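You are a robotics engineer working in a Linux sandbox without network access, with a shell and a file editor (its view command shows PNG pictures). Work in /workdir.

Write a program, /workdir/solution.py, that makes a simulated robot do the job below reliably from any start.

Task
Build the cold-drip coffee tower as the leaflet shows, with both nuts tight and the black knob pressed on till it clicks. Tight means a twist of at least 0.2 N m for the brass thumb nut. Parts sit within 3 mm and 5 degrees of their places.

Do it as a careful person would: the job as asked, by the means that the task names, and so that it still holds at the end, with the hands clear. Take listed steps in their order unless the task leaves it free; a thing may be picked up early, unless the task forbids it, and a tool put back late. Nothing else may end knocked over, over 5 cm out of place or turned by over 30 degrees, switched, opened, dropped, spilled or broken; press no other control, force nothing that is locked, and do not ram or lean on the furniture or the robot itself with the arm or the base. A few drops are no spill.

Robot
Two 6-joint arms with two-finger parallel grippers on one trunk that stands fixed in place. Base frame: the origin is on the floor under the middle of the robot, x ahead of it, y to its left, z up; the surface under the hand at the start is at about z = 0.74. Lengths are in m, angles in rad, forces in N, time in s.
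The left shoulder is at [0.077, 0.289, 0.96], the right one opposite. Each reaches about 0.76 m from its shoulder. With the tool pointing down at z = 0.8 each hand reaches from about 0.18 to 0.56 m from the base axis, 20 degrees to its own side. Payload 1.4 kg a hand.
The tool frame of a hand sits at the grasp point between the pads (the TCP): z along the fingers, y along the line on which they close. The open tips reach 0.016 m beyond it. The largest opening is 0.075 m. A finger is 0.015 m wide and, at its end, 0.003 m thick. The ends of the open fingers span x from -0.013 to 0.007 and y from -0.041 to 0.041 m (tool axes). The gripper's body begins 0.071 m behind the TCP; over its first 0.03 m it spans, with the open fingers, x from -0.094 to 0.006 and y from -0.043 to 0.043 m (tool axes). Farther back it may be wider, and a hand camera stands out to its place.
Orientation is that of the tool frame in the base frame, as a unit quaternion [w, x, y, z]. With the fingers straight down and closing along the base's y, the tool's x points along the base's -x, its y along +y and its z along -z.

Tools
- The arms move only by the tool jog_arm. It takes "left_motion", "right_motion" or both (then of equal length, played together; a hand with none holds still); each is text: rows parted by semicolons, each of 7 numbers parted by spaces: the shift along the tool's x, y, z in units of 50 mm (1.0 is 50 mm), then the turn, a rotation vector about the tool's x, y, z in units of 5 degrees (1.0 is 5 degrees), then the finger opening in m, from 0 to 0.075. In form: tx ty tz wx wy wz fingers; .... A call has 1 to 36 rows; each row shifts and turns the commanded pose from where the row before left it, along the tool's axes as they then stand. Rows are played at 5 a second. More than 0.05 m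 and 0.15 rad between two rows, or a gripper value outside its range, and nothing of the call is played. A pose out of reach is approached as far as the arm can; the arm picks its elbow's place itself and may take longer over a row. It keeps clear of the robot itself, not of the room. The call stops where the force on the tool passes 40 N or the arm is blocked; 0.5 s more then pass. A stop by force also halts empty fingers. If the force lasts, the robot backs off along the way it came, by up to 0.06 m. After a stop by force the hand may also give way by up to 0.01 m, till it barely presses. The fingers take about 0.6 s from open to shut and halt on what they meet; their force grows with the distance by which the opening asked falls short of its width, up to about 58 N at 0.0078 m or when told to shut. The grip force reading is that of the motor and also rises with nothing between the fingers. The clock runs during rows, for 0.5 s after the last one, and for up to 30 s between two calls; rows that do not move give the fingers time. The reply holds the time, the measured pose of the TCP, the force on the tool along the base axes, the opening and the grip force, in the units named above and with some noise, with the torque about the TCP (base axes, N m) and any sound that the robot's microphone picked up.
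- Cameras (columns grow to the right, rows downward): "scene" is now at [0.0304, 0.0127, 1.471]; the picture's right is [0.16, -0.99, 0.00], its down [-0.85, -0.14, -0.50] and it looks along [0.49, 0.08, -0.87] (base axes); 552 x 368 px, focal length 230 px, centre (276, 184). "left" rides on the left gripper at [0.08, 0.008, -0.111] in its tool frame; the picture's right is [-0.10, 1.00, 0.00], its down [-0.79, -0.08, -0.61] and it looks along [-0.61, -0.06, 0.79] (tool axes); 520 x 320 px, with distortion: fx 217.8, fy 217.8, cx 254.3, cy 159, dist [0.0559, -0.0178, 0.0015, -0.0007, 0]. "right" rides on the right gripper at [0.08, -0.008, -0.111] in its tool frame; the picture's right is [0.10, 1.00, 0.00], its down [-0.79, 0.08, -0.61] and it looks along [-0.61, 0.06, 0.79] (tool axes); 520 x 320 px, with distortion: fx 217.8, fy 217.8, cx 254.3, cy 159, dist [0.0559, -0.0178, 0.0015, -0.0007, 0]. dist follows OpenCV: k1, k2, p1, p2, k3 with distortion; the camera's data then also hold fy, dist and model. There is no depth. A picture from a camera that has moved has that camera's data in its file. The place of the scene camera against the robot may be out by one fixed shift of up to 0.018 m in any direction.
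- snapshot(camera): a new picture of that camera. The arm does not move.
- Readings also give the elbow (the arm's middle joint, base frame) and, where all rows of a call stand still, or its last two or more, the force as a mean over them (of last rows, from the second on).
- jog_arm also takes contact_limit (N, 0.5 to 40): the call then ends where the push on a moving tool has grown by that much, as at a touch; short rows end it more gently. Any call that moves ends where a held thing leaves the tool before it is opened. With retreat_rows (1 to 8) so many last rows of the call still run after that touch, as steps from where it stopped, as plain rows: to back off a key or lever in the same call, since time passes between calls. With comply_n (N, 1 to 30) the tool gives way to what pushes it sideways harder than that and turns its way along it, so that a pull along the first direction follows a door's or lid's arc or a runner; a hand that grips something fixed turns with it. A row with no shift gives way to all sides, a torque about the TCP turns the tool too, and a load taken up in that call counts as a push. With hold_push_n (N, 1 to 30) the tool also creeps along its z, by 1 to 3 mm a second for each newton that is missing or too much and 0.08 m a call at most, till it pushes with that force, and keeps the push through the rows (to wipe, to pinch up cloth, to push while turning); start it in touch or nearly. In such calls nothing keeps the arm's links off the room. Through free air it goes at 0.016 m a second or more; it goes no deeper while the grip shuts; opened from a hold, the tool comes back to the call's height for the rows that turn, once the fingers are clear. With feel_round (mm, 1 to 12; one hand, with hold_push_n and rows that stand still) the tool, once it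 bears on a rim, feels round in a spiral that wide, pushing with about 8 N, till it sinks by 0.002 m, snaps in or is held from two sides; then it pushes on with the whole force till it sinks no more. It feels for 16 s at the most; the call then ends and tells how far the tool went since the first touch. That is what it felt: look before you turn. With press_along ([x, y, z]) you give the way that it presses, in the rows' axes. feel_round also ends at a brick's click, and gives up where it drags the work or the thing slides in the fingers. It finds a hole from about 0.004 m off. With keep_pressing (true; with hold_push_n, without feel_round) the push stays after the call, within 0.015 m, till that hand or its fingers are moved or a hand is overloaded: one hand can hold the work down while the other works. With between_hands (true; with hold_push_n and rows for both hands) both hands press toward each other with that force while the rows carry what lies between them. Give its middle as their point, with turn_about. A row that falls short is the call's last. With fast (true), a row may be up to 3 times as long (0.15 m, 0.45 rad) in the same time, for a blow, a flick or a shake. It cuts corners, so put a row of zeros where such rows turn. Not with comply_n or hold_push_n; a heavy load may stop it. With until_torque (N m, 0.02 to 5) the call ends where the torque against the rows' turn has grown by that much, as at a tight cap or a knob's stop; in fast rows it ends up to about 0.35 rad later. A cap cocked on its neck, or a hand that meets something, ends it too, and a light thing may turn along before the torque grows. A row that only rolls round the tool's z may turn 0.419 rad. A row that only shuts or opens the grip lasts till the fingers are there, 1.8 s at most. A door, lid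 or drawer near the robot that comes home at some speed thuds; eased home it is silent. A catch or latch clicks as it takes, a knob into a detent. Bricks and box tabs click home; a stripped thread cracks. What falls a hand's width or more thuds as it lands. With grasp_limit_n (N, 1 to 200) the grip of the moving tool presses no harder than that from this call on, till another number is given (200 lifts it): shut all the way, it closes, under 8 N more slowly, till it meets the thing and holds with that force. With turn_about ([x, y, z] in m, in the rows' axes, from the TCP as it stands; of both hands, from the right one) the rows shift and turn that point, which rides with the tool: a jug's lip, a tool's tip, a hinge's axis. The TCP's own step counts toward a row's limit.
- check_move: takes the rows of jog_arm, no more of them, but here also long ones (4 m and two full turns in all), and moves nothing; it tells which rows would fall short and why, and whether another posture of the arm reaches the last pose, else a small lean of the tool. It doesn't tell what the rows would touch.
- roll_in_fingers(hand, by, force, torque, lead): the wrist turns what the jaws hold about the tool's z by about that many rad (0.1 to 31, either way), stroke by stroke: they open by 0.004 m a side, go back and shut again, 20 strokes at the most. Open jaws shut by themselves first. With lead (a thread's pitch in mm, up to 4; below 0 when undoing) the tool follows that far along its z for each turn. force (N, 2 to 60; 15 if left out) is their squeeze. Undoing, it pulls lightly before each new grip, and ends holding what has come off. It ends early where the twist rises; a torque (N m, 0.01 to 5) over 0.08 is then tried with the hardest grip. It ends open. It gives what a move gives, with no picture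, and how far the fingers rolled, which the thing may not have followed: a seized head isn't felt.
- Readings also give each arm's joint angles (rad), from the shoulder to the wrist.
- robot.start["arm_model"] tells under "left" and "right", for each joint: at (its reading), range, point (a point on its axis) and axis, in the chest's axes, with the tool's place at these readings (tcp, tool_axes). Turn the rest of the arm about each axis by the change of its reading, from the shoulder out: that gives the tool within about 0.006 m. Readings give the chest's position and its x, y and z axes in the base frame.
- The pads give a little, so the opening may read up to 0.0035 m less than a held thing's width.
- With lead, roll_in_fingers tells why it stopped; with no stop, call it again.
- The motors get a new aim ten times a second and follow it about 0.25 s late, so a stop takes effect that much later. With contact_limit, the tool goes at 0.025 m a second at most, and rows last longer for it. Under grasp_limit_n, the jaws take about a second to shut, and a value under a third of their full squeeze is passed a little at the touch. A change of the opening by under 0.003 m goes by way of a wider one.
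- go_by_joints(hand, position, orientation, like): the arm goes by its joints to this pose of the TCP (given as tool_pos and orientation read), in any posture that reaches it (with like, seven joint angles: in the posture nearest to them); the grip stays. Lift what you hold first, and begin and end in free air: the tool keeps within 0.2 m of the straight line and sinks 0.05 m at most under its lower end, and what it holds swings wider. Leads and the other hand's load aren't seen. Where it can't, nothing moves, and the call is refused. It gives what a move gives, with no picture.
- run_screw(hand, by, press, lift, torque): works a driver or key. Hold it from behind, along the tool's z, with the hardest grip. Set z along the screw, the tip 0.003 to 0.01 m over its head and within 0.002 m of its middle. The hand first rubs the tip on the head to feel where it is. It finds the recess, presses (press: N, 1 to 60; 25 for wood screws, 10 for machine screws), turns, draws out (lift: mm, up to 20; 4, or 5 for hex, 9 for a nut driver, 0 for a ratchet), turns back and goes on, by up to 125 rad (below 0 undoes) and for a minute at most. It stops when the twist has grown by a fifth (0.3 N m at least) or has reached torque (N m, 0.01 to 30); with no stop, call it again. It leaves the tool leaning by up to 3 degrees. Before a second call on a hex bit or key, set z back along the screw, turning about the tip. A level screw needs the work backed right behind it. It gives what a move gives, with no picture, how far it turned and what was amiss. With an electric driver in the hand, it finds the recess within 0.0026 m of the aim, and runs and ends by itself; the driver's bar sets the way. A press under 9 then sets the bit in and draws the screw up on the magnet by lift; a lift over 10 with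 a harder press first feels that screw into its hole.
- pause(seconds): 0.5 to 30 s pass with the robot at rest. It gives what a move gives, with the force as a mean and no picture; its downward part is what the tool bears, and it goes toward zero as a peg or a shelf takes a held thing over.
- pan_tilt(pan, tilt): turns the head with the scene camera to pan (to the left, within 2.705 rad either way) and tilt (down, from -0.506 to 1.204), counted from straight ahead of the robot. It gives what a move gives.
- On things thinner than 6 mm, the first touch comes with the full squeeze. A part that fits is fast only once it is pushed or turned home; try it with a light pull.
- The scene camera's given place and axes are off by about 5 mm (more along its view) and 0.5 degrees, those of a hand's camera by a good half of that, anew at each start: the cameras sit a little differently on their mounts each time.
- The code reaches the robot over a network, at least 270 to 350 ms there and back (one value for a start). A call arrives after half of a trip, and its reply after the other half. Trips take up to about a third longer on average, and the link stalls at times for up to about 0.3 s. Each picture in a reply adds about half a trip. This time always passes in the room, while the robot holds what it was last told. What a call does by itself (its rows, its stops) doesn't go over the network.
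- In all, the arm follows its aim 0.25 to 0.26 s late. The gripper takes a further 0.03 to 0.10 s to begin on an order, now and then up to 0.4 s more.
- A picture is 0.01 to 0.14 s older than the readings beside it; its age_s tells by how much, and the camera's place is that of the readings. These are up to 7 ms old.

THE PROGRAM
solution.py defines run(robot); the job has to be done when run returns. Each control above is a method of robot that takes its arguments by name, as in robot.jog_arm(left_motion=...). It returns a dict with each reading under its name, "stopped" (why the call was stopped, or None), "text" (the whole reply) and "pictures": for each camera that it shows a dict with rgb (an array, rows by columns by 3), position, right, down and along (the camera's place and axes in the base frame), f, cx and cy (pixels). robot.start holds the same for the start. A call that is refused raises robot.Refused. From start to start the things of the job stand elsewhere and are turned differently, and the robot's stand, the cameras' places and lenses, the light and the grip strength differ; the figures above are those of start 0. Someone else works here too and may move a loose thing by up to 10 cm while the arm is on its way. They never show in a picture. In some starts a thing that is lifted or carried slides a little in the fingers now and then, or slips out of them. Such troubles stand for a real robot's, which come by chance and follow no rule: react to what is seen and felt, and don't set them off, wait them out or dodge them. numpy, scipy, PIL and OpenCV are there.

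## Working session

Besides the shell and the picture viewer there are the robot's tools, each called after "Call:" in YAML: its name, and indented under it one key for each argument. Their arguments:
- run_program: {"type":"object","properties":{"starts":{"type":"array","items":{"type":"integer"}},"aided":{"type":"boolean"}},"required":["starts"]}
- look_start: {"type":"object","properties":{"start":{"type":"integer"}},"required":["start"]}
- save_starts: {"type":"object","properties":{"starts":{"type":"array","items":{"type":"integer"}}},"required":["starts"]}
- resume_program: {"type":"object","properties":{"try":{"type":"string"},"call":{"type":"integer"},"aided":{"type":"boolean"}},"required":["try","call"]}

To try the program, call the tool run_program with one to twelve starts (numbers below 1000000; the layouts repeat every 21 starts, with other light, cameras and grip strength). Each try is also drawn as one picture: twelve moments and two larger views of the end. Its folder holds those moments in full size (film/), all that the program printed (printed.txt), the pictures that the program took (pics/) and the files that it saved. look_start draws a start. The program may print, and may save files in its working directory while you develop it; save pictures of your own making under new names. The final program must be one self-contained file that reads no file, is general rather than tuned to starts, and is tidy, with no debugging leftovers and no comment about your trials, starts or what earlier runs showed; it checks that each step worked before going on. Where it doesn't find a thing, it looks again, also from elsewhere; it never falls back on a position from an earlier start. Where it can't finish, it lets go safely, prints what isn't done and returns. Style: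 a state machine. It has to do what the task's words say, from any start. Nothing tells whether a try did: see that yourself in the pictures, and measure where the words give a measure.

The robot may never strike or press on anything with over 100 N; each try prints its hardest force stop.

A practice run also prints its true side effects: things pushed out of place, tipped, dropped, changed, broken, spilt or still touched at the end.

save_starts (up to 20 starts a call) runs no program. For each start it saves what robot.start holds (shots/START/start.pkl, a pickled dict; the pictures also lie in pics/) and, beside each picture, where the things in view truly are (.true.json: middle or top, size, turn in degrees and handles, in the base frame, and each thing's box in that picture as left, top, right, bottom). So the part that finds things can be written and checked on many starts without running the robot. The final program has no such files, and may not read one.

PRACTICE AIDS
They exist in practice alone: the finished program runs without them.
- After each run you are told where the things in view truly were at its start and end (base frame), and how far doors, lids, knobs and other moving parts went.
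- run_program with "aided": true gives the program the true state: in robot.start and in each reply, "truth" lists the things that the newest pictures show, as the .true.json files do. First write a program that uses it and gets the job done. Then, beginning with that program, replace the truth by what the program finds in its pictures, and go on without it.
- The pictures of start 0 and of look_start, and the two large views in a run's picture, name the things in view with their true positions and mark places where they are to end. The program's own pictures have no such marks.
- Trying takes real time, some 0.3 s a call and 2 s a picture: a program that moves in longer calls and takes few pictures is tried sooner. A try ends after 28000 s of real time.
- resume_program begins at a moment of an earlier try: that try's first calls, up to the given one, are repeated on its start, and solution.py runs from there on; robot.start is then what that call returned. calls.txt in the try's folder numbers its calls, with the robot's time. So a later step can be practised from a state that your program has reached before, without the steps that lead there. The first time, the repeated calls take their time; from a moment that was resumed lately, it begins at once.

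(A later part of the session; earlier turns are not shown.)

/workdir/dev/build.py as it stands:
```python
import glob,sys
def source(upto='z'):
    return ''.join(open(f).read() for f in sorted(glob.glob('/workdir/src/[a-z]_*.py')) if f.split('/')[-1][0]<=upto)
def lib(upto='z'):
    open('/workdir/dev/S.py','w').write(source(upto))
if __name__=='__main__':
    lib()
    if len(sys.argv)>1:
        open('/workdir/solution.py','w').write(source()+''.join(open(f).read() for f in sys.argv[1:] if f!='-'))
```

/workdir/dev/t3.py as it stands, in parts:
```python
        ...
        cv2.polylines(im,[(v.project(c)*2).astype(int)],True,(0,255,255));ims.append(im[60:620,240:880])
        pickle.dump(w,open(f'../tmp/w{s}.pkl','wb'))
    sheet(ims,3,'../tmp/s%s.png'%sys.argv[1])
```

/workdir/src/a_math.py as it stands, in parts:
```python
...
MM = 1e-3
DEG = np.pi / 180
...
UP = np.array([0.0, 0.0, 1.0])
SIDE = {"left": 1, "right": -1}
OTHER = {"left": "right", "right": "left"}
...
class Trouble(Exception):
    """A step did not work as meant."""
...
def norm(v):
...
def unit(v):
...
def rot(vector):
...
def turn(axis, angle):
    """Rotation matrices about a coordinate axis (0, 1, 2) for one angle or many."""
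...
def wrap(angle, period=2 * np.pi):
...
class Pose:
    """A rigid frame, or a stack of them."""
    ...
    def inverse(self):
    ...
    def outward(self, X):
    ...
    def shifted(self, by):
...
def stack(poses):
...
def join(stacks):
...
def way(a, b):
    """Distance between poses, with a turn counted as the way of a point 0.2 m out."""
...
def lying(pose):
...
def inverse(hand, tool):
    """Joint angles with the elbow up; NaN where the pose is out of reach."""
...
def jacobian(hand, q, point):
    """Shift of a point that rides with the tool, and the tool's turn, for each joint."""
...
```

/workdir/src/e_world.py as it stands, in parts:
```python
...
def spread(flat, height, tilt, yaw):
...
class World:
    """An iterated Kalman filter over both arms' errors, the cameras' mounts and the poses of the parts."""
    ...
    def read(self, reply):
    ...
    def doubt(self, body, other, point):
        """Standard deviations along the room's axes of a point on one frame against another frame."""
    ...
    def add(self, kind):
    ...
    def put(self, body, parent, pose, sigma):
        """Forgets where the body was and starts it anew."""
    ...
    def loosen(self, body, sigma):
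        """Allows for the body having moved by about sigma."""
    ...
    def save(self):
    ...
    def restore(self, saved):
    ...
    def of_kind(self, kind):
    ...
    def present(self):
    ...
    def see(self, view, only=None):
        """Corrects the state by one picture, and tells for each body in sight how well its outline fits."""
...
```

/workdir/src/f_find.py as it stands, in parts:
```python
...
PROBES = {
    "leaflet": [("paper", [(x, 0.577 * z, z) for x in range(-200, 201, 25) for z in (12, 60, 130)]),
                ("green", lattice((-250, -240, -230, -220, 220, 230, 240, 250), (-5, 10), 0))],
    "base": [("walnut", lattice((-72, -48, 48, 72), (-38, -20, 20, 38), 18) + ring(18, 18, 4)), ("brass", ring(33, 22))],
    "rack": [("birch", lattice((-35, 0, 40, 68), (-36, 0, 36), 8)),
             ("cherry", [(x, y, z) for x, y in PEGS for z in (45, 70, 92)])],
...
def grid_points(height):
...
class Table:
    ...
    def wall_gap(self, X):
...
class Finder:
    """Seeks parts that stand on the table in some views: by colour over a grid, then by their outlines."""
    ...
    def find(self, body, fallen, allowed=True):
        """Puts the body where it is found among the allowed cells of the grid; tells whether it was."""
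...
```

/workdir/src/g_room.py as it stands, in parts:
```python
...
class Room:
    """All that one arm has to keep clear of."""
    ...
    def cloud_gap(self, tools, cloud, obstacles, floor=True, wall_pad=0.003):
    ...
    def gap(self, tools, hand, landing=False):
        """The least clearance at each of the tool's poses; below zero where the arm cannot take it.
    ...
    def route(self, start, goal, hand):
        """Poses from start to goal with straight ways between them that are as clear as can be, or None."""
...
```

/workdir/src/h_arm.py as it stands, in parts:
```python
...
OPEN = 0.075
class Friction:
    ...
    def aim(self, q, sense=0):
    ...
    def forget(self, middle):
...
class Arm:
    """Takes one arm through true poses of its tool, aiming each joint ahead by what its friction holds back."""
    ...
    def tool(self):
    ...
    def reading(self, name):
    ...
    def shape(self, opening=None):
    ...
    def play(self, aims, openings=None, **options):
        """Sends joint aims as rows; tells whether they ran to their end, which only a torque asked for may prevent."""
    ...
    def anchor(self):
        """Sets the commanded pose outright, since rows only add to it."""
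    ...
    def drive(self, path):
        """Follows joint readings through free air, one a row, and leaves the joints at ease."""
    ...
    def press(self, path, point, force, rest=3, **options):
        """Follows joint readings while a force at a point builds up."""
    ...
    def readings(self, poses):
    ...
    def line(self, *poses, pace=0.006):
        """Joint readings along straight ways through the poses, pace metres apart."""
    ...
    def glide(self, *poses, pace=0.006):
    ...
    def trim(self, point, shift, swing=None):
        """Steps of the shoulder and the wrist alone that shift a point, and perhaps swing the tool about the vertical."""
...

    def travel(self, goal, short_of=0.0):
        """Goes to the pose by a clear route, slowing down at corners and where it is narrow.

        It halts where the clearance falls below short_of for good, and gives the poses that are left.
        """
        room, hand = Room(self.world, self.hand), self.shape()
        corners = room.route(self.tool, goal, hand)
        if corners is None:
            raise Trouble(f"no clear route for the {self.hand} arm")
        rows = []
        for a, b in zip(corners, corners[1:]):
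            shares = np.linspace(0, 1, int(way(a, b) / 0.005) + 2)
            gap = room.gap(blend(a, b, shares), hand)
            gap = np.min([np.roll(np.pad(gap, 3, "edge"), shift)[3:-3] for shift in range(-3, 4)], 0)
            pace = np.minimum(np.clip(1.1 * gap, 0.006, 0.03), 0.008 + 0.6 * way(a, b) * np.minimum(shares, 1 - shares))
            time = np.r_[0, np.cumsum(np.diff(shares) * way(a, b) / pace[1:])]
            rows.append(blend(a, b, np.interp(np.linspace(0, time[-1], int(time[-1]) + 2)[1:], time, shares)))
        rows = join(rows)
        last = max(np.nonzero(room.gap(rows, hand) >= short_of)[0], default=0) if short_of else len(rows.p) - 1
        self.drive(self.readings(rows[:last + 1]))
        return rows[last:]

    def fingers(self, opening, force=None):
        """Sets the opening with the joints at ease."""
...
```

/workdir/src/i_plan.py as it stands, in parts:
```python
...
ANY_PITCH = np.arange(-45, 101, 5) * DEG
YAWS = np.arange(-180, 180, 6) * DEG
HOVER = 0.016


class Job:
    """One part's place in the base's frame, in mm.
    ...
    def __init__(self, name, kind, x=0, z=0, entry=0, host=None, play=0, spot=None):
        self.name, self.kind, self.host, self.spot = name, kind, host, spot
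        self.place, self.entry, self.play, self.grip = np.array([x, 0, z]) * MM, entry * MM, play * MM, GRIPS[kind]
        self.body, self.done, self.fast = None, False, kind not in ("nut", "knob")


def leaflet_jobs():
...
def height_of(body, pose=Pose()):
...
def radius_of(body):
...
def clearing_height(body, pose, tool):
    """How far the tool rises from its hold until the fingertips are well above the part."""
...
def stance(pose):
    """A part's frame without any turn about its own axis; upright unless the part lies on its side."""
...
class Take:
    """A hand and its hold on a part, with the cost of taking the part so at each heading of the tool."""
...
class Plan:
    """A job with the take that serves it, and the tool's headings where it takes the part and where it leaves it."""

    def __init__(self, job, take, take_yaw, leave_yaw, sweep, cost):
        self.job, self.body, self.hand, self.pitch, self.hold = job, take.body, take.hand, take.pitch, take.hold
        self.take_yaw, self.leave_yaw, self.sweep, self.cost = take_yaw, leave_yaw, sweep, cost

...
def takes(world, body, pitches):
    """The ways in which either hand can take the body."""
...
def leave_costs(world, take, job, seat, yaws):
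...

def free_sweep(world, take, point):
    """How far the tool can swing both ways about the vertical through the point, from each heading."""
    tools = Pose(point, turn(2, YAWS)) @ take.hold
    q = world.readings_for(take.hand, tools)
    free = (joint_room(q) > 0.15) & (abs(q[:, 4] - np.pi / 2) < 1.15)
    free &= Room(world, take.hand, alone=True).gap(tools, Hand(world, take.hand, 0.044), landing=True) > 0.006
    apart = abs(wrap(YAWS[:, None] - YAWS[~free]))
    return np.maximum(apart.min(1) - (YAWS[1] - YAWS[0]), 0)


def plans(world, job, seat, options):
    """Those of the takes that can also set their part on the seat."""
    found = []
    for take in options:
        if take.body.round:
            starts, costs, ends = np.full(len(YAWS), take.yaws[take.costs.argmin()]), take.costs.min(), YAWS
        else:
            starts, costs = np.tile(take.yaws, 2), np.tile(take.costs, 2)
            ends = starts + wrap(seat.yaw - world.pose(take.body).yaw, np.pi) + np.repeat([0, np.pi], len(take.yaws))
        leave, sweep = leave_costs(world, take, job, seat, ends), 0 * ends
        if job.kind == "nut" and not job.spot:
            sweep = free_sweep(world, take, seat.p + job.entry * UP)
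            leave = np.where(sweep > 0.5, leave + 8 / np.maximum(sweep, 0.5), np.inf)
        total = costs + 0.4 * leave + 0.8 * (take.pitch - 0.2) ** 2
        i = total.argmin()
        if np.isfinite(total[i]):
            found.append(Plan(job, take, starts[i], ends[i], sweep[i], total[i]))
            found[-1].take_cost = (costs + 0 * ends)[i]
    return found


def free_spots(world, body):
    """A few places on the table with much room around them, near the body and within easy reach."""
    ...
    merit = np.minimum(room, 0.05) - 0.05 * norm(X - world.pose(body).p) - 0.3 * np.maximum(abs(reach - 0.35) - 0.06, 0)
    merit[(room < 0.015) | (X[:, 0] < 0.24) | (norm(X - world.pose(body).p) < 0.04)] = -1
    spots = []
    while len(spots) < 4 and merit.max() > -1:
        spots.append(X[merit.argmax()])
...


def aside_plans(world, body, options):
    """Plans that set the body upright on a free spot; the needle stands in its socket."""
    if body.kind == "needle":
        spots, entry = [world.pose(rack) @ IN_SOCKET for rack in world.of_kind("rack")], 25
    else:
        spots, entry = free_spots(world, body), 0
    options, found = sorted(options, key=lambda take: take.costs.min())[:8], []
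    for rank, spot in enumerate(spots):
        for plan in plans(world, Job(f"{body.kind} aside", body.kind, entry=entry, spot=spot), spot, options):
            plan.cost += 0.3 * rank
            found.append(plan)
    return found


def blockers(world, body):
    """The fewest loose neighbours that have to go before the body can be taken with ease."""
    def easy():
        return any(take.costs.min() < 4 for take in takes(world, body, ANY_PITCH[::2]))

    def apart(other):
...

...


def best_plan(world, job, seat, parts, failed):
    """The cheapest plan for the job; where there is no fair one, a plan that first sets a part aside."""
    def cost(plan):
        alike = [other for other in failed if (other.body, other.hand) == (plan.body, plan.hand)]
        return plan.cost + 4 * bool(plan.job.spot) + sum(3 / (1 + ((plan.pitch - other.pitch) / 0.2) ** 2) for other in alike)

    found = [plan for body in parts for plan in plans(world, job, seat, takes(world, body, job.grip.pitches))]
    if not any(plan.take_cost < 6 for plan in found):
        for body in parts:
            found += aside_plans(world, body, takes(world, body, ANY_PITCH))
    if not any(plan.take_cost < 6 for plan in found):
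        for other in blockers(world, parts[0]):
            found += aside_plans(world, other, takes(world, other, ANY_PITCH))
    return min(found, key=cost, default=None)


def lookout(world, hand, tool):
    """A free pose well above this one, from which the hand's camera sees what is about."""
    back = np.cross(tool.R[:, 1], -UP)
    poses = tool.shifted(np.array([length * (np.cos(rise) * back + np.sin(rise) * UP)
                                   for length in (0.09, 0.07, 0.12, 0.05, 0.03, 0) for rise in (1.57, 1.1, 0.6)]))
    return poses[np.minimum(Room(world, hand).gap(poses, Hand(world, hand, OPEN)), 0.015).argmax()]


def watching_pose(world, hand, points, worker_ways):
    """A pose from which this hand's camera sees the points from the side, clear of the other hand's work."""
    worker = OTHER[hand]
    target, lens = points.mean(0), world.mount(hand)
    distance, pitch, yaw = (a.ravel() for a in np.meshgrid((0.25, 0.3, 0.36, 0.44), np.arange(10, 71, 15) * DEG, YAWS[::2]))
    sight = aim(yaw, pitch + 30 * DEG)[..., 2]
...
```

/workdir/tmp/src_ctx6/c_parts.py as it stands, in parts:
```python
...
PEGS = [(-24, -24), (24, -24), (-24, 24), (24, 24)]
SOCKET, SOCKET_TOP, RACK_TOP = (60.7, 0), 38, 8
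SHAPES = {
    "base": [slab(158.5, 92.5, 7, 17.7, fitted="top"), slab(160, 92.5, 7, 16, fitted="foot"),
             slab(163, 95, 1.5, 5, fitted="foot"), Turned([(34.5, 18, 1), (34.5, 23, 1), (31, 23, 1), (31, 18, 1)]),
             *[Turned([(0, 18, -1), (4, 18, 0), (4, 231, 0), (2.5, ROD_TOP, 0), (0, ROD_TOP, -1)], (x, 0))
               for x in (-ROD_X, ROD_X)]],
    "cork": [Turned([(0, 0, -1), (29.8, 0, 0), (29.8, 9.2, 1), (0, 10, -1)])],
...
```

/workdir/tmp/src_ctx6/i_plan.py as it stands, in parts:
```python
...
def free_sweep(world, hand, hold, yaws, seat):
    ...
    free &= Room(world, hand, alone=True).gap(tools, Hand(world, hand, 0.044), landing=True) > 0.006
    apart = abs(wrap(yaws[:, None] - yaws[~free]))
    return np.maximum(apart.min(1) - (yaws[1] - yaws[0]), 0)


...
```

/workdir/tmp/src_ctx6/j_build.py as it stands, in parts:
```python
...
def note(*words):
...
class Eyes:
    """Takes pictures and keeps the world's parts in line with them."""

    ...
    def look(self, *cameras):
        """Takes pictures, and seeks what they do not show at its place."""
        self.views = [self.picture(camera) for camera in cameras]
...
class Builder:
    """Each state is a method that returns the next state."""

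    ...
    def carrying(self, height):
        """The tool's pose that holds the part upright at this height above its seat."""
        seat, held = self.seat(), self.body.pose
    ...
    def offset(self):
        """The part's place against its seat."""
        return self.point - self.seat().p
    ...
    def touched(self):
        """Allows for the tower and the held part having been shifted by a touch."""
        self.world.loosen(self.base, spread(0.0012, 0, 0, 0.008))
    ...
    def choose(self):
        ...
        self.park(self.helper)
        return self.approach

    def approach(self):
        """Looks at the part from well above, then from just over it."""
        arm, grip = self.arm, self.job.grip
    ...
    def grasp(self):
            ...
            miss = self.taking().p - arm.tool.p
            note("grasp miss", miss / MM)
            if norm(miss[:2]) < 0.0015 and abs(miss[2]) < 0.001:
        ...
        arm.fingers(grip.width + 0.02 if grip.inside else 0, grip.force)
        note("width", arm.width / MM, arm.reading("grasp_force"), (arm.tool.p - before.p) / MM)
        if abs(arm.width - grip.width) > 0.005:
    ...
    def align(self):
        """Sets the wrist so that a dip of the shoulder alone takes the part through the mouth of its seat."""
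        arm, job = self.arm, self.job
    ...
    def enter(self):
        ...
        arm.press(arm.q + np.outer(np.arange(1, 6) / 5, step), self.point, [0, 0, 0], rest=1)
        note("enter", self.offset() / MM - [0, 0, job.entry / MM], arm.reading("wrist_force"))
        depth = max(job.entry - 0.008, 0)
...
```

```bash
cd /workdir; cat > src/j_eyes.py <<'E'


# ---------------------------------------------------------------- keeping track of the table

IN_HAND = np.array([0.0015, 0.0003, 0.0015, 0.012, 0.05, 0.012])
SLIDE = np.array([0.001, 0, 0.001, 0.004, 0.025, 0.004])


def fit_of(sightings):
    weights = [min(len(s.X), 60) for s in sightings]
    return np.dot(weights, [s.fit for s in sightings]) / (sum(weights) + 3)


class Eyes:
    """Takes pictures and keeps the world's parts in line with them."""

    def __init__(self, robot, world):
        self.robot, self.world = robot, world
        self.views, self.seen, self.moved = [], {}, []

    def picture(self, camera):
        return self.world.view(camera, self.robot.snapshot(camera=camera)["pictures"][camera])

    def study(self, views, only=None):
        self.seen = {body: seen for body, seen in self.seen.items() if only and body not in only}
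        for view in views:
            for body, sighting in self.world.see(view, only).items():
                self.seen.setdefault(body, []).append(sighting)

    def fit(self, *bodies):
        """How well the best of the pictures that show the bodies agrees with them; None if none shows them."""
        fits = []
        for view in self.views:
            seen = [s for body in bodies for s in self.seen.get(body, []) if s.view is view]
            if any(len(s.X) >= 25 and s.share > 0.3 for s in seen):
                fits.append(fit_of(seen))
        return max(fits, default=None)

    def amiss(self, *bodies):
        fit = self.fit(*bodies)
        return fit is not None and fit < (0.38 if len(bodies) == 1 else 0.5)

    def look(self, *cameras):
        """Takes pictures, and seeks what they do not show at its place."""
        self.views = [self.picture(camera) for camera in cameras]
        self.study(self.views)
        for body in self.world.present():
            if not isinstance(body.parent, Body) and self.amiss(*self.world.family(body)):
                before = self.world.pose(body)
                note("amiss", body.kind, self.fit(*self.world.family(body)))
                if self.refit(body) or body.parent is None and self.refind(body):
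                    note("MOVED", body.kind, (self.world.pose(body).p - before.p) / MM, self.fit(*self.world.family(body)))
                    if norm(self.world.pose(body).p - before.p) > 0.004 or body.has_heading:
                        self.moved.append(body)

    def attempt(self, body, change):
        """Keeps a change to the body only if the pictures then show it well, and better than before."""
        family = self.world.family(body)
        saved, seen, before = self.world.save(), dict(self.seen), self.fit(*family) or 0
        if change():
            self.study(self.views, family)
            if (self.fit(*family) or 0) > max(0.53, before + 0.1):
                return True
        self.world.restore(saved)
        self.seen = seen
        return False

    def refit(self, body):
        if body.parent in SIDE:
            sigma = 7 * SLIDE
        elif body.parent is None:
            sigma = spread(0.007, 0, 0, 0.1 * body.has_heading)
        else:
            sigma = spread(0.003, 0.004, 0.1, 0)
        return self.attempt(body, lambda: self.world.loosen(body, sigma) or True)

    def refind(self, body):
        near = norm(grid_points(0) - self.world.pose(body).p) < 0.13

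        def seek():
            body.known = False
            return Finder(self.world, self.views).find(body, lying(body.pose), near)
        return self.attempt(body, seek)

    def seek(self, views, first):
        """Seeks all parts whose place is unknown; at first none has fallen over, and the table is unknown too."""
        finder = Finder(self.world, views)
        if first:
            self.world.table = finder.table()
        for body in self.world.bodies:
            if not body.known:
                finder.find(body, not first)
E
rm src/j_build.py; cat > src/k_build.py <<'E'


# ---------------------------------------------------------------- the state machine

def tool_at(x, y, z, yaw, pitch):
    return Pose((x, y, z), aim(yaw * DEG, pitch * DEG))


PARKED = {"left": tool_at(0.28, 0.3, 1.09, -5, 20), "right": tool_at(0.3, -0.42, 1.07, 5, 20)}
SURVEY = [{"left": tool_at(0.36, 0.31, 1.1, -15, 25), "right": tool_at(0.36, -0.26, 1.1, 25, 25)},
          {"left": tool_at(0.24, 0.26, 1.0, -10, 0), "right": tool_at(0.24, -0.1, 1.0, 15, 0)},
          {"left": tool_at(0.32, 0.27, 1.02, -50, 15), "right": tool_at(0.32, -0.12, 1.02, 50, 15)}]
PATIENCE = 8
THREAD_LEAD, NUT_SPAN, NUT_TWIST = 1.25 * MM, 0.042, 0.42


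class Builder:
    """Each state is a method that returns the next state."""

    def __init__(self, robot):
        self.robot, self.world = robot, World(robot.start)
        self.arms = {hand: Arm(robot, self.world, hand) for hand in SIDE}
        self.eyes, self.jobs, self.plan = Eyes(robot, self.world), leaflet_jobs(), None
        self.failed, self.setbacks, self.surveys, self.pecks, self.strokes = [], 0, 0, 0, 0
        world = self.world
        for kind in PROBES:
            for _ in range(max(1, sum(job.kind == kind for job in self.jobs))):
                world.add(kind)
        self.base, rack = world.of_kind("base")[0], world.of_kind("rack")[0]
        for pillar, (x, y) in zip(world.of_kind("pillar"), PEGS):
            world.put(pillar, rack, Pose(np.array([x, y, RACK_TOP]) * MM), spread(4e-4, 1e-4, 4e-3, 1e-3))
        world.put(world.of_kind("needle")[0], rack, IN_SOCKET, spread(4e-4, 1e-4, 8e-3, 1e-3))

    def step(self, state):
        try:
            return state()
        except (Trouble, self.robot.Refused) as trouble:
            print(f"Setback in state {state.__name__}: {trouble}")
            note("SETBACK", state.__name__, trouble)
            self.setbacks += 1
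            self.failed += [self.plan] if self.plan else []
            return self.recover if self.setbacks < 2 * PATIENCE else self.report

    # -- who and where

    @property
    def job(self):
        return self.plan.job

    @property
    def body(self):
        return self.plan.body

    @property
    def arm(self):
        return self.arms[self.plan.hand]

    @property
    def helper(self):
        return self.arms[OTHER[self.plan.hand]]

    @property
    def point(self):
        return self.world.pose(self.body).p

    def host(self, job):
        return next((other.body for other in self.jobs if other.name == job.host), None)

    def seat(self, job=None):
        """Where a job's part belongs: as near to its place on the base as the part that hosts it allows."""
        job = job or self.job
        if job.spot:
            return job.spot
        seat, host = self.world.pose(self.base) @ Pose(job.place), self.host(job)
        if host:
            astray = (self.world.pose(host).p - seat.p) * [1, 1, 0]
            seat = seat.shifted(unit(astray) * max(norm(astray) - job.play, 0))
        return seat

    def offset(self):
        """The part's place against its seat."""
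        return self.point - self.seat().p

    def taking(self, height=0.0):
        """The tool's pose at this height above its hold on the part."""
        return self.plan.tool(stance(self.world.pose(self.body)), self.plan.take_yaw).shifted(height * UP)

    def clearing(self):
        return clearing_height(self.body, self.world.pose(self.body), self.taking())

    def carrying(self, height):
        """The tool's pose that holds the part upright at this height above its seat."""
        seat, held = self.seat(), self.body.pose
        R = turn(2, self.plan.leave_yaw) @ self.plan.hold.R
        R = rot(np.cross(R @ held.R[:, 2], seat.R[:, 2])) @ R
        if not self.body.round:
            R = turn(2, wrap(seat.yaw - Pose(R=R @ held.R).yaw, np.pi)) @ R
        return Pose(seat.p + height * seat.R[:, 2] - R @ held.p, R)

    # -- small moves

    def park(self, arm):
        if way(arm.tool, PARKED[arm.hand]) > 0.03:
            arm.travel(PARKED[arm.hand])

    def look(self):
        self.eyes.look(self.arm.hand, self.helper.hand)

    def touched(self):
        """Allows for the tower and the held part having been shifted by a touch."""
        if not self.job.spot:
            self.world.loosen(self.base, spread(0.0012, 0, 0, 0.008))
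        if self.host(self.job):
            self.world.loosen(self.host(self.job), spread(0.0006, 0, 0, 0))
        if self.arm.held:
            self.world.loosen(self.body, SLIDE)

    def watch(self, *ways):
        """Sends the other hand's camera to where it sees the seat, clear of the work there."""
        job, plan, seat = self.job, self.plan, self.seat()
        mouth = seat.p + UP * (job.entry + np.linspace(-0.02, 0.03, 11))[:, None]
        ways = [plan.tool(Pose(seat.p + height * UP), plan.leave_yaw) for height in (job.entry, 0)] + [*ways]
        if plan.sweep:
            ways += list(plan.tool(Pose(seat.p), plan.leave_yaw + plan.sweep * np.linspace(-1, 1, 6)))
        pose = watching_pose(self.world, self.helper.hand, mouth, ways)
        if pose is not None and self.helper.can_travel(pose):
            if self.helper.opening < OPEN:
                self.helper.fingers(OPEN)
            self.helper.travel(pose)

    def close_in(self):
        """Comes down on the part from just above it and grips it."""
        arm, grip, body = self.arm, self.job.grip, self.body
        arm.glide(self.taking(self.clearing() - 0.005), self.taking(0.0015), pace=0.005)
        for _ in range(5):
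            miss = self.taking().p - arm.tool.p
            note("grasp miss", miss / MM)
            if norm(miss[:2]) < 0.0015 and abs(miss[2]) < 0.001:
                break
            arm.drive([arm.q + arm.trim(arm.tool.p, miss)])
        arm.fingers(grip.shut, grip.force)
        note("width", arm.width / MM, arm.reading("grasp_force"))
        if abs(arm.width - grip.width) > 0.005:
            raise Trouble(f"the fingers did not close on the {body.kind}")
        held = arm.tool.inverse() @ self.world.pose(body)
        held.p[1] = 0
        self.world.put(body, arm.hand, held, IN_HAND)
        arm.friction.forget(0.005)

    def spare(self, width):
        """The room behind the fingers, at this width, for opening them."""
        room = Room(self.world, self.arm.hand, [self.body])
        return room.cloud_gap(stack([self.arm.tool]), self.arm.shape(width).back, room.obstacles)[0]

    def hand_over(self, height):
        """From now on the part belongs to the tower or the table, at this height above its seat."""
        body, job = self.body, self.job
        parent = None if job.spot else self.base
        pose = self.world.pose(parent).inverse() @ self.world.pose(body)
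        place = [*pose.p[:2], (job.spot.p if job.spot else job.place)[2] + height]
        sigma = spread(0.002, 2e-4, 1e-3, 0.01) if job.spot else spread(0.0015, 0.002, 0.04, 0.01)
        self.world.put(body, parent, Pose(place, turn(2, pose.yaw)), sigma)
        self.arm.friction.forget(0.005)
        job.body = body

    # -- states: finding and choosing

    def survey(self):
        """Seeks the parts whose place is unknown, from several places, and from others each time."""
        eyes, world, views, seen = self.eyes, self.world, [], {}
        sought, first = [body for body in world.bodies if not body.known], not self.base.known
        for arm in self.arms.values():
            arm.anchor()
        for poses in SURVEY:
            for hand, arm in self.arms.items():
                pose = poses[hand].shifted(world.rng.uniform(-0.06, 0.06, 3) * [1, 1, 0] * bool(self.surveys))
                if arm.can_travel(pose):
                    arm.travel(pose)
            new = [eyes.picture(camera) for camera in ([*SIDE] if views else ["scene", *SIDE])]
            if not views:
                eyes.seek(new[:1], first)
            eyes.study(new)
            views += new
            for body in sought:
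                seen[body] = seen.get(body, []) + eyes.seen.get(body, [])
        for body in sought:
            body.known = body.known and first and fit_of(seen[body]) >= 0.5
        eyes.seek(views, first)
        self.surveys += 1
        return self.choose

    def choose(self):
        """Plans the next step of the leaflet."""
        self.plan = None
        job = next((job for job in self.jobs if not job.done), None)
        if job is None or self.setbacks >= PATIENCE:
            return self.withdraw
        parts = [body for body in self.world.present() if body.kind == job.kind and not body.built]
        if not parts or not self.base.known:
            self.setbacks += 1
            return self.survey
        self.plan = best_plan(self.world, job, self.seat(job), parts, self.failed)
        if self.plan is None:
            self.setbacks += 2
            return self.survey
        note("PLAN", self.job.name, self.plan.hand, round(self.plan.pitch / DEG), self.plan.take_cost, self.plan.cost, round(self.plan.take_yaw / DEG), round(self.plan.leave_yaw / DEG))
        self.park(self.helper)
        return self.approach

    # -- states: taking a part to its seat

    def approach(self):
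        """Looks at the part from well above, then from just over it."""
        arm, eyes, body = self.arm, self.eyes, self.body
        arm.travel(lookout(self.world, arm.hand, self.taking(self.clearing() + 0.004)))
        arm.anchor()
        arm.fingers(self.job.grip.opening)
        eyes.moved = []
        eyes.look(arm.hand, "scene")
        if not eyes.moved and not eyes.amiss(body):
            arm.travel(self.taking(self.clearing() + 0.004))
            eyes.look(arm.hand)
        note("approach", eyes.fit(body))
        if eyes.moved:
            return self.choose
        if eyes.amiss(body) and (body.parent is None or eyes.fit(body) < 0.25):
            body.known, body.decoys = False, body.decoys[-1:] + [self.point]
            raise Trouble(f"the {body.kind} is not where it was")
        return self.grasp

    def grasp(self):
        """Takes the part and lifts it, a little away from the wall if it stands by it."""
        table = self.world.table
        self.close_in()
        away = max(radius_of(self.body) + 0.005 - table.wall_gap(self.point), 0) * self.body.round
        self.arm.glide(self.arm.tool.shifted(self.job.grip.lift * UP - min(away, 0.005) * table.pose.R[:, 1]))
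        return self.carry

    def carry(self):
        arm, job = self.arm, self.job
        hover = self.carrying(job.entry + HOVER)
        rest = arm.travel(hover, short_of=0.012)
        self.watch(*rest[::len(rest.p) // 3 + 1])
        self.look()
        note("carry", self.eyes.fit(self.body), self.offset() / MM, self.body.pose.p / MM, self.world.pose(self.body).tilt / DEG)
        if way(arm.tool, self.carrying(job.entry + HOVER)) > 0.008:
            arm.travel(self.carrying(job.entry + HOVER))
            self.world.loosen(self.body, SLIDE)
        self.pecks = 0
        return self.align

    def align(self):
        """Sets the wrist so that a dip of the shoulder alone takes the part through the mouth of its seat."""
        arm, job = self.arm, self.job
        arm.glide(self.carrying(job.entry + 0.005), pace=0.004)
        self.look()
        if norm(self.offset()[:2]) > 0.003 or self.world.pose(self.body).tilt > 2 * DEG:
            arm.glide(self.carrying(job.entry + 0.005), pace=0.004)
        aside = turn(2, 2.4 * self.pecks)[:, 0] * 0.0008 * max(self.pecks - 1, 0) ** 0.6
        for _ in range(8):
            swing = None if self.body.round else wrap(self.seat().yaw - self.world.pose(self.body).yaw, np.pi)
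            steps = arm.trim(self.point, job.entry * UP - self.offset() + aside, swing)
            dip = jacobian(arm.hand, arm.q, self.point)[2, 1]
            height = -steps[1] * dip
            note("align", self.eyes.fit(self.body), self.offset() / MM, self.world.pose(self.body).tilt / DEG, steps / MM,
                 self.world.doubt(self.body, self.base, self.point) / MM)
            steps[1] = 0 if 0.002 < height < 0.008 else (0.004 - height) / dip
            steps[abs(steps) < [0, 0, 0, 0.0018, 0.0022, 0.005]] = 0
            if not steps.any():
                break
            arm.drive([arm.q + steps])
        return self.enter

    def enter(self):
        """Dips the part into the mouth of its seat; where it lands on the rim instead, it is aimed anew."""
        arm, job = self.arm, self.job
        dip = jacobian(arm.hand, arm.q, self.point)[2, 1]
        step = (job.entry - 0.004 - self.offset()[2]) / dip * np.eye(6)[1]
        arm.press(arm.q + np.outer(np.arange(1, 6) / 5, step), self.point, [0, 0, 0], rest=1)
        note("enter", self.offset() / MM - [0, 0, job.entry / MM], arm.reading("wrist_force"))
        depth = max(job.entry - 0.008, 0)
        for force in (1.5, 3.0):
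            if self.offset()[2] < depth + job.grip.drop + 0.0015 and (depth or force > 2):
                break
            arm.press(arm.line(self.carrying(depth), pace=0.003), self.point, -force * UP)
            note("press", self.offset() / MM - [0, 0, job.entry / MM], arm.reading("wrist_force"))
        self.touched()
        if self.offset()[2] > max(job.entry - 0.0025, job.grip.drop + 0.0015):
            return self.peck
        if not job.fast:
            return self.thread if job.kind == "nut" else self.click
        return self.lower if depth else self.centre

    def peck(self):
        self.pecks += 1
        if self.pecks > 8:
            raise Trouble(f"the {self.job.name} does not go in")
        self.arm.glide(self.arm.tool.shifted(max(self.job.entry + 0.004 - self.offset()[2], 0.005) * UP))
        return self.align

    def lower(self):
        """Lets the part down to its seat, easing it on where it catches."""
        arm = self.arm
        arm.press(arm.line(self.carrying(0.006), self.carrying(0.003), pace=0.007), self.point, [0, 0, 0])
        note("lower", self.offset() / MM, arm.reading("wrist_force"))
        for force in (2.0, 4.0, 6.0):
            arm.press(arm.line(self.carrying(max(self.offset()[2] - 0.01, 0)), pace=0.003), self.point, -force * UP)
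            note("lower2", self.offset() / MM, arm.reading("wrist_force"))
            if self.offset()[2] < 0.002:
                return self.centre
            self.touched()
            self.look()
        return self.peck

    def centre(self):
        """Brings a part that has play in its seat to the middle of it."""
        if self.job.play:
            self.look()
            for _ in range(4):
                miss = -self.offset() * [1, 1, 0]
                note("centre", self.offset() / MM)
                if norm(miss) < 0.0009:
                    break
                self.arm.drive([self.arm.q + self.arm.trim(self.point, miss + max(0.0005 - self.offset()[2], 0) * UP)])
        return self.release

    def release(self):
        arm, grip = self.arm, self.job.grip
        spare = self.spare(grip.width)
        arm.fingers(0.012 if grip.inside else min(grip.width + np.clip(spare - MM, 0.8 * MM, 0.012), OPEN))
        note("release", spare / MM, arm.opening / MM, arm.width / MM)
        if arm.held:
            self.hand_over(0)
        arm.glide(arm.tool.shifted(clearing_height(self.body, self.world.pose(self.body), arm.tool) * UP), pace=0.004)
        if spare < 0.012:
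            arm.fingers(0.02)
        self.touched()
        return self.check

    def check(self):
        """Looks whether the part sits at its place."""
        body, job, eyes = self.body, self.job, self.eyes
        self.look()
        if job.spot:
            return self.choose
        if eyes.amiss(body):
            eyes.refit(body)
        miss = self.world.pose(self.base).R.T @ self.offset()
        note("CHECK", job.name, eyes.fit(body), (body.pose.p - job.place) / MM, body.pose.tilt / DEG, miss / MM, eyes.fit(*self.world.family(self.base)))
        if eyes.amiss(body) and eyes.fit(body) < 0.25:
            body.known, job.body = False, None
            raise Trouble(f"the {job.name} is not at its place")
        tipped = np.sin(body.pose.tilt) * max(radius_of(body), height_of(body) / 2)
        if not job.fast or norm(miss[:2]) > 0.0027 or miss[2] > 0.0025 or tipped > 0.003:
            raise Trouble(f"the {job.name} does not sit right")
        top = body.pose.outward(height_of(body) * UP[None])[0] if job.play else body.pose.p
        self.world.put(body, self.base, Pose([*top[:2], job.place[2]], turn(2, body.pose.yaw)), spread(5e-4, 3e-4, 2e-3, 4e-3))
        job.done = body.built = True
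        self.setbacks = 0
        return self.choose

    # -- states: the nuts and the knob

    def arc(self, end, height, pace=0.135):
        """Joint readings that swing the hand about the nut's rod, to this angle from the middle of its sweep."""
        plan = self.plan
        start = wrap((self.arm.tool @ plan.hold.inverse()).yaw - plan.leave_yaw)
        shares = np.linspace(0, 1, int(abs(end - start) / pace) + 4)[1:]
        shares = 0.75 * shares + 0.125 * (1 - np.cos(np.pi * shares))
        frame = Pose(self.seat().p + max(height, 0.001) * UP)
        return self.arm.readings(plan.tool(frame, plan.leave_yaw + start + (end - start) * shares))

    def twist(self):
        """The torque that the nut puts against being done up."""
        return self.arm.reading("torque")[2] + np.cross(self.arm.tool.p - self.point, self.arm.reading("wrist_force"))[2]

    def thread(self):
        """Lets the nut down to the thread, turns it back to find the start, and gives it its first turn."""
        arm = self.arm
        arm.press(arm.line(self.carrying(self.offset()[2] - 0.002), pace=0.003), self.point, -2 * UP)
        self.look()
        height = self.offset()[2]
        for end in (self.plan.sweep, -self.plan.sweep):
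            arm.press(self.arc(end, height), self.point, -2 * UP, rest=1)
        note("thread", height / MM, self.offset() / MM, self.plan.sweep / DEG)
        arm.fingers(NUT_SPAN)
        self.hand_over(height)
        self.world.put(self.body, self.base, Pose(self.job.place + height * UP), spread(3e-4, 0.002, 0.01, 1e-3))
        self.strokes = 0
        return self.wind

    def wind(self):
        """One stroke with a light grip: back with the fingers open, then on with the nut."""
        arm, body, sweep = self.arm, self.body, self.plan.sweep
        arm.drive(self.arc(sweep, self.offset()[2]))
        if self.strokes % 3 == 0 or self.offset()[2] < 0.002:
            self.touched()
            self.world.loosen(body, spread(2e-4, 6e-4, 0.004, 0))
            self.look()
            note("LOOK", self.strokes, self.eyes.fit(body), self.offset() / MM, self.world.pose(self.base).p / MM, self.world.pose(self.base).yaw / DEG)
        height = self.offset()[2]
        self.strokes += 1
        if self.strokes * sweep > 50:
            raise Trouble("the nut does not go down")
        arm.fingers(0, 8)
        if not arm.gripping:
            raise Trouble("the fingers missed the nut")
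        if height < 0.0015:
            free = arm.press(self.arc(-sweep, height, pace=0.065), self.point, -3 * UP, rest=1, until_torque=0.1)
        else:
            free = arm.press(self.arc(-sweep, height), self.point, -1.5 * UP * (height > 0.007), rest=1)
        note("stroke", self.strokes, free, height / MM, self.twist() * 100, wrap((arm.tool @ self.plan.hold.inverse()).yaw - self.plan.leave_yaw) / DEG, arm.width / MM)
        body.pose = body.pose.shifted(-min(THREAD_LEAD * sweep / np.pi, max(height, 0)) * UP)
        arm.fingers(NUT_SPAN)
        return self.wind if free else self.tighten

    def tighten(self):
        """Holds the tower down by the nut, and turns it on with a firm grip and a set torque until it stalls."""
        arm = self.arm
        arm.anchor()
        arm.drive(self.arc(0.5 * self.plan.sweep, 0.001))
        self.touched()
        self.look()
        arm.fingers(0, 50)
        if not arm.gripping:
            raise Trouble("the fingers missed the nut")
        start = (arm.tool @ self.plan.hold.inverse()).yaw
        for _ in range(40):
            turned = wrap(start - (arm.tool @ self.plan.hold.inverse()).yaw)
            ahead = self.arc(0.5 * self.plan.sweep - turned - 0.02, 0.001)[-1]
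            load = arm.load(self.point, -10 * UP, -(NUT_TWIST + 0.05) * UP)
            arm.play([arm.friction.aim(arm.q, np.sign(ahead - arm.q) * (abs(ahead - arm.q) > 0.004)) + load] * 2)
            note("TW", turned / DEG, self.twist() * 100, arm.reading("torque") * 100, arm.reading("wrist_force"), ((arm.tool @ self.plan.hold.inverse()).p - self.seat().p) / MM)
            if self.twist() > NUT_TWIST or turned > self.plan.sweep:
                break
        self.job.fast = self.twist() > NUT_TWIST
        arm.play([arm.friction.aim(arm.q)] * 2)
        arm.fingers(NUT_SPAN)
        self.touched()
        self.look()
        note("TIGHT", self.job.fast, self.offset() / MM, self.world.pose(self.base).p / MM, self.world.pose(self.base).yaw / DEG)
        return self.release if self.job.fast else self.wind

    def click(self):
        """Presses the knob on, harder and harder, until it clicks."""
        arm = self.arm
        path, arm.heard = arm.line(self.carrying(0.002), pace=0.003), ""
        for force in (3, 6, 10, 14, 19, 24, 29, 34):
            arm.play([arm.friction.aim(path[-1]) + arm.load(self.point, -force * UP)] * 3)
            note("CLICK", force, self.offset() / MM, arm.reading("wrist_force"))
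            self.job.fast = "click" in arm.heard
            if self.job.fast:
                break
        arm.play([arm.friction.aim(arm.q)] * 2)
        self.touched()
        return self.release if self.job.fast else self.peck

    # -- states: after a setback, and at the end

    def recover(self):
        """Finds out what the hands still hold, and goes on from there."""
        for arm in self.arms.values():
            arm.anchor()
        if self.plan is None:
            return self.choose
        arm, body, job = self.arm, self.body, self.job
        engaged = norm(self.offset()[:2]) < 0.008 and self.offset()[2] < job.entry + 0.004
        if arm.held and arm.gripping:
            self.world.loosen(body, 3 * SLIDE)
            if engaged:
                arm.glide(arm.tool.shifted((job.entry + 0.01 - self.offset()[2]) * UP))
            return self.put_down if self.failed.count(self.plan) > 2 or self.setbacks >= PATIENCE else self.carry
        if arm.held and engaged:
            self.hand_over(0)
        elif arm.held:
            self.world.put(body, None, self.world.pose(body), IN_HAND)
            body.known = False
        elif arm.gripping:
            arm.fingers(0.012 if job.grip.inside else min(arm.width + 0.008, OPEN))
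        return self.revisit if job.body and self.setbacks < PATIENCE else self.choose

    def revisit(self):
        """Comes back to a part that is on the tower but not yet as it should be."""
        arm, job = self.arm, self.job
        self.plan.take_yaw = self.plan.leave_yaw
        arm.travel(self.taking(self.clearing() + 0.004))
        self.watch()
        self.touched()
        self.world.loosen(self.body, spread(0.002, 0.003, 0.05, 0))
        self.look()
        if job.spot or job.fast and self.failed[-1:] != [self.plan] or self.eyes.amiss(self.body):
            return self.check
        if job.kind == "nut":
            arm.fingers(NUT_SPAN)
            arm.glide(self.taking())
            return self.wind
        arm.fingers(job.grip.opening if job.grip.inside or self.spare(job.grip.opening) > 0 else job.grip.release)
        self.close_in()
        job.body, self.pecks = None, 0
        return self.peck

    def put_down(self):
        """Sets the held part on a free spot, so that it can be taken another way."""
        plan, yaw = self.plan, (self.arm.tool @ self.plan.hold.inverse()).yaw
        options = aside_plans(self.world, self.body, [Take(self.body, plan.hand, plan.pitch, plan.hold, np.array([yaw]), np.zeros(1))])
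        if not options:
            raise Trouble(f"there is no room to put the {self.body.kind} down")
        self.plan = min(options, key=lambda option: option.cost)
        self.park(self.helper)
        return self.carry

    def withdraw(self):
        """Takes both hands clear and has a last look at the tower."""
        for arm in self.arms.values():
            self.park(arm)
        self.eyes.look("scene", *SIDE)
        return self.report

    def report(self):
        undone = [job.name for job in self.jobs if not job.done]
        if undone:
            print("Not done: " + ", ".join(undone))
        elif self.eyes.amiss(*self.world.family(self.base)):
            print("All parts were seated, but the last pictures do not show the tower as it should be.")
        else:
            print("The tower is built, both nuts are tight and the knob has clicked.")


def run(robot):
    builder = Builder(robot)
    state = builder.survey
    while state:
        state = builder.step(state)
E
python3 - <<'E'
p='/workdir/src/h_arm.py';s=open(p).read()
s=s.replace('''    def travel(self, goal, short_of=0.0):''','''    def can_travel(self, goal):
        room, hand = Room(self.world, self.hand), self.shape()
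        return room.gap(stack([goal]), hand)[0] > 0.015 and room.route(self.tool, goal, hand) is not None

    def travel(self, goal, short_of=0.0):''')
open(p,'w').write(s)
p='/workdir/src/i_plan.py';s=open(p).read()
s=s.replace('''self.body, self.done, self.fast = None, False, kind not in ("nut", "knob")''','''self.body, self.done, self.fast = None, False, bool(spot) or kind not in ("nut", "knob")''')
open(p,'w').write(s)
E
cd dev; python3 build.py; cat > t5.py <<'E'
from viz import *
import sys,t3
def world(s):
    w=pickle.load(open(f'../tmp/w{s}.pkl','rb'));fresh=World(data.survey(s)[0][2])
    for h in SIDE: w.arms[h].fingers,w.arms[h].palm=fresh.arms[h].fingers,fresh.arms[h].palm
    for b in w.bodies: b.pieces=SHAPES[b.kind];b.decoys=[]
    return w
if __name__=='__main__':
  for s in map(int,sys.argv[1:]):
    w=world(s);base=w.of_kind('base')[0];out=[];t=time.time()
    for job in leaflet_jobs():
        seat=w.pose(base)@Pose(job.place);C=[b for b in w.of_kind(job.kind) if not b.built]
        for k in range(5):
            p=best_plan(w,job,seat,C,[])
            if p is None or not p.job.spot: break
            out.append('[%s %s%d %.1f/%.1f %s]'%(p.body.kind,p.hand[0],round(p.pitch/DEG),p.take_cost,p.cost,(p.job.spot.p[:2]/MM).round()));w.put(p.body,None,p.job.spot,spread(1e-3,1e-3,.01,.01))
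        b=p.body if p else C[0];w.put(b,base,Pose(job.place),spread(1e-3,1e-3,.01,.01));b.built=True
        if p is None or p.take_cost>2 or p.cost>7 or job.kind=='knob': out.append(job.kind[:4]+(':%s%d %.1f/%.1f'%(p.hand[0],round(p.pitch/DEG),p.take_cost,p.cost) if p else ':NONE'))
    print(s,'%.0fs'%(time.time()-t),' '.join(out),flush=True)
E
ls ../tmp/w*.pkl | tr '\n' ' '; (python3 t5.py 0 1 2 3 4 5 > ../tmp/o1.txt 2>&1 &  python3 t5.py 10 6 7 8 9 11 > ../tmp/o2.txt 2>&1; wait); cat ../tmp/o1.txt ../tmp/o2.txt
```

```text
../tmp/w0.pkl ../tmp/w1.pkl ../tmp/w10.pkl ../tmp/w11.pkl ../tmp/w12.pkl ../tmp/w13.pkl ../tmp/w14.pkl ../tmp/w15.pkl ../tmp/w16.pkl ../tmp/w17.pkl ../tmp/w18.pkl ../tmp/w19.pkl ../tmp/w2.pkl ../tmp/w3.pkl ../tmp/w4.pkl ../tmp/w5.pkl ../tmp/w6.pkl ../tmp/w7.pkl ../tmp/w8.pkl ../tmp/w9.pkl 0 47s knob:r45 0.1/0.8
1 54s knob:r45 0.2/0.9
2 58s dish:l-10 4.6/5.5 [nut l-10 1.0/1.2 [240. -45.]] [collar l-20 0.2/0.5 [345. 240.]] knob:l30 0.1/0.6
3 47s knob:l30 0.2/0.7
4 42s knob:l35 0.2/0.7
5 38s coll:l30 5.6/5.7 knob:r45 0.2/0.8
10 47s dish:l50 3.1/3.5 knob:l35 0.2/0.7
6 39s dish:l35 5.6/5.9 knob:l35 0.1/0.7
7 52s knob:l30 0.2/0.6
8 60s [cork l15 0.2/0.3 [450. 465.]] [cork l15 0.2/0.2 [450. 420.]] [cork l20 0.2/0.2 [450. 465.]] [cork l15 0.2/0.2 [450. 420.]] [cork l20 0.2/0.2 [450. 465.]] knob:l30 0.1/0.6
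9 41s knob:l30 0.2/0.6
11 51s lid:l45 2.1/2.5 knob:l25 0.2/0.6
```

```bash
cd /workdir/dev; cat > t19.py <<'E'
from t5 import *
for s in map(int,sys.argv[1:]):
    w=world(s);base=w.of_kind('base')[0];job=leaflet_jobs()[0];seat=w.pose(base)@Pose(job.place);body=w.of_kind('cork')[0]
    print(s,'base',seat.p/MM,seat.yaw/DEG,'cork',body.pose.p/MM)
    for hand in SIDE:
        out=[]
        for pitch in job.grip.pitches:
            t=Take(body,hand,pitch,job.grip.tool(pitch),YAWS,0*YAWS)
            c=leave_costs(w,t,job,seat,YAWS)
            if np.isfinite(c.min()): out.append('%d:%.1f@%d'%(round(pitch/DEG),c.min(),YAWS[c.argmin()]/DEG))
        print(' ',hand,' '.join(out))
E
python3 t19.py 8 0 2 4; (python3 t5.py 12 13 14 15 > ../tmp/o1.txt 2>&1 &  python3 t5.py 16 17 18 19 > ../tmp/o2.txt 2>&1; wait); cat ../tmp/o1.txt ../tmp/o2.txt
```

```text
8 base [437.24 188.43 757.94] 98.04038085852719 cork [304.89 200.37 739.87]
  left 55:9.1@6 60:8.5@0
  right 55:9.1@12 60:8.6@12
0 base [449.2   50.14 757.96] 95.67378559717898 cork [327.94  50.78 739.89]
  left -20:14.3@72 15:13.1@6 50:13.1@6 55:5.2@6 60:8.5@0
  right 50:13.1@6 55:5.2@6 60:8.5@6
2 base [388.93  66.8  757.88] 84.79258246349264 cork [279.39  86.37 739.86]
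  left -20:13.6@59 50:13.0@-6 55:9.1@-6 60:8.9@-12
  right -20:3.2@174 -15:4.1@174 50:13.2@0 55:9.2@0 60:9.1@0
4 base [454.53  98.58 757.97] 94.47568614089357 cork [302.57  50.13 739.84]
  left -20:16.8@72 5:13.0@6 10:13.0@-59 40:13.0@6 50:13.0@6 55:6.7@6 60:8.4@0
  right 40:13.1@6 50:13.1@6 55:6.7@6 60:8.4@12
12 41s knob:l30 0.1/0.6
13 31s knob:l35 0.1/0.6
14 40s knob:l30 0.1/0.6
15 35s knob:l30 0.1/0.6
16 40s knob:l25 0.2/0.6
17 39s knob:l30 0.2/0.7
18 34s knob:l35 0.1/0.6
19 36s shel:l30 6.6/6.9 knob:l30 0.1/0.6
```

```bash
cd /workdir; python3 - <<'E'
p='/workdir/src/i_plan.py';s=open(p).read()
s=s.replace('''def free_sweep(world, take, point):
    """How far the tool can swing both ways about the vertical through the point, from each heading."""
    tools = Pose(point, turn(2, YAWS)) @ take.hold''','''def free_sweep(world, take, point, yaws):
    """How far the tool can swing both ways about the vertical through the point, from each heading."""
    tools = Pose(point, turn(2, yaws)) @ take.hold''')
s=s.replace('''    apart = abs(wrap(YAWS[:, None] - YAWS[~free]))
    return np.maximum(apart.min(1) - (YAWS[1] - YAWS[0]), 0)''','''    apart = abs(wrap(yaws[:, None] - yaws[~free]))
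    return np.maximum(apart.min(1) - (yaws[1] - yaws[0]), 0)''')
s=s.replace('''            starts, costs, ends = np.full(len(YAWS), take.yaws[take.costs.argmin()]), take.costs.min(), YAWS
''','''            best = np.full(len(YAWS), take.costs.argmin())
            starts, costs, ends = take.yaws[best], take.costs[best], wrap(YAWS + seat.yaw)
''')
s=s.replace("sweep = free_sweep(world, take, seat.p + job.entry * UP)","sweep = free_sweep(world, take, seat.p + job.entry * UP, ends)")
s=s.replace('''            found.append(Plan(job, take, starts[i], ends[i], sweep[i], total[i]))
            found[-1].take_cost = (costs + 0 * ends)[i]
''','''            found.append(Plan(job, take, starts[i], ends[i], sweep[i], costs[i], total[i]))
''')
s=s.replace('''    def __init__(self, job, take, take_yaw, leave_yaw, sweep, cost):''','''    def __init__(self, job, take, take_yaw, leave_yaw, sweep, take_cost, cost):''')
s=s.replace('''        self.take_yaw, self.leave_yaw, self.sweep, self.cost = take_yaw, leave_yaw, sweep, cost''','''        self.take_yaw, self.leave_yaw, self.sweep, self.take_cost, self.cost = take_yaw, leave_yaw, sweep, take_cost, cost''')
s=s.replace("(X[:, 0] < 0.24)","(X[:, 0] < 0.27)")
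s=s.replace("while len(spots) < 4 and","while len(spots) < 5 and")
a=s.index('def aside_plans');b=s.index('def blockers')
s=s[:a]+'''def aside_plans(world, body, options):
    """For some free spots, the best plan that sets the body upright there; the needle stands in its socket."""
    if body.kind == "needle":
        spots, entry = [world.pose(rack) @ IN_SOCKET for rack in world.of_kind("rack")], 25
    else:
        spots, entry = free_spots(world, body), 0
    options = sorted(options, key=lambda take: take.costs.min())[:8]
    found = [plans(world, Job(f"{body.kind} aside", body.kind, entry=entry, spot=spot), spot, options) for spot in spots]
    return [min(some, key=lambda plan: plan.cost) for some in found if some]


'''+s[b:]
s=s.replace("return any(take.costs.min() < 4 for take in takes(world, body, ANY_PITCH[::2]))","return any(take.costs.min() < FAIR for take in takes(world, body, ANY_PITCH))")
s=s.replace("HOVER = 0.016\n","HOVER = 0.016\nFAIR = 4\n")
a=s.index('def best_plan');b=s.index('def lookout')
s=s[:a]+'''def best_plan(world, job, seat, parts, failed):
    """The cheapest plan for the job; where the part is hard to take, one that first sets it or a neighbour aside."""
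    def direct(body):
        return plans(world, job, seat, takes(world, body, job.grip.pitches))

    def cost(plan):
        alike = [other for other in failed if (other.body, other.hand) == (plan.body, plan.hand)]
        return plan.cost + sum(3 / (1 + ((plan.pitch - other.pitch) / 0.2) ** 2) for other in alike)

    def hard():
        return not any(plan.take_cost < FAIR for plan in found)

    found = [plan for body in parts for plan in direct(body)]
    for body in parts if hard() else ():
        for plan in aside_plans(world, body, takes(world, body, ANY_PITCH)):
            saved = world.save()
            body.parent, body.pose = None, plan.job.spot
            plan.cost += 2 + min((onward.cost for onward in direct(body)), default=np.inf)
            world.restore(saved)
            found += [plan] * bool(np.isfinite(plan.cost))
    for other in blockers(world, parts[0]) if hard() else ():
        clearing = [plan for plan in aside_plans(world, other, takes(world, other, ANY_PITCH))
                    if plan.take_cost < FAIR and norm(plan.job.spot.p - world.pose(parts[0]).p) > 0.13]
        if clearing:
            return min(clearing, key=cost)
    return min(found, key=cost, default=None)


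'''+s[b:]
open(p,'w').write(s)
E
cd dev; python3 build.py; (python3 t5.py 2 5 19 > ../tmp/o1.txt 2>&1 &  python3 t5.py 10 6 8 > ../tmp/o2.txt 2>&1; wait); cat ../tmp/o1.txt ../tmp/o2.txt
```

```text
2 81s [dish l-25 0.7/3.4 [420. 225.]] [nut l-10 1.0/6.4 [270. -45.]] [collar l-20 0.2/2.8 [435. 240.]] knob:l30 0.1/0.6
5 54s [flask l15 0.1/0.2 [300.  45.]] knob:r45 0.2/0.8
19 37s shel:l30 6.6/6.9 knob:l30 0.1/0.6
10 40s dish:l50 3.1/3.5 knob:l35 0.2/0.7
6 47s [flask l15 0.1/0.2 [360. 285.]] knob:l35 0.1/0.7
8 43s knob:l30 0.1/0.6
```

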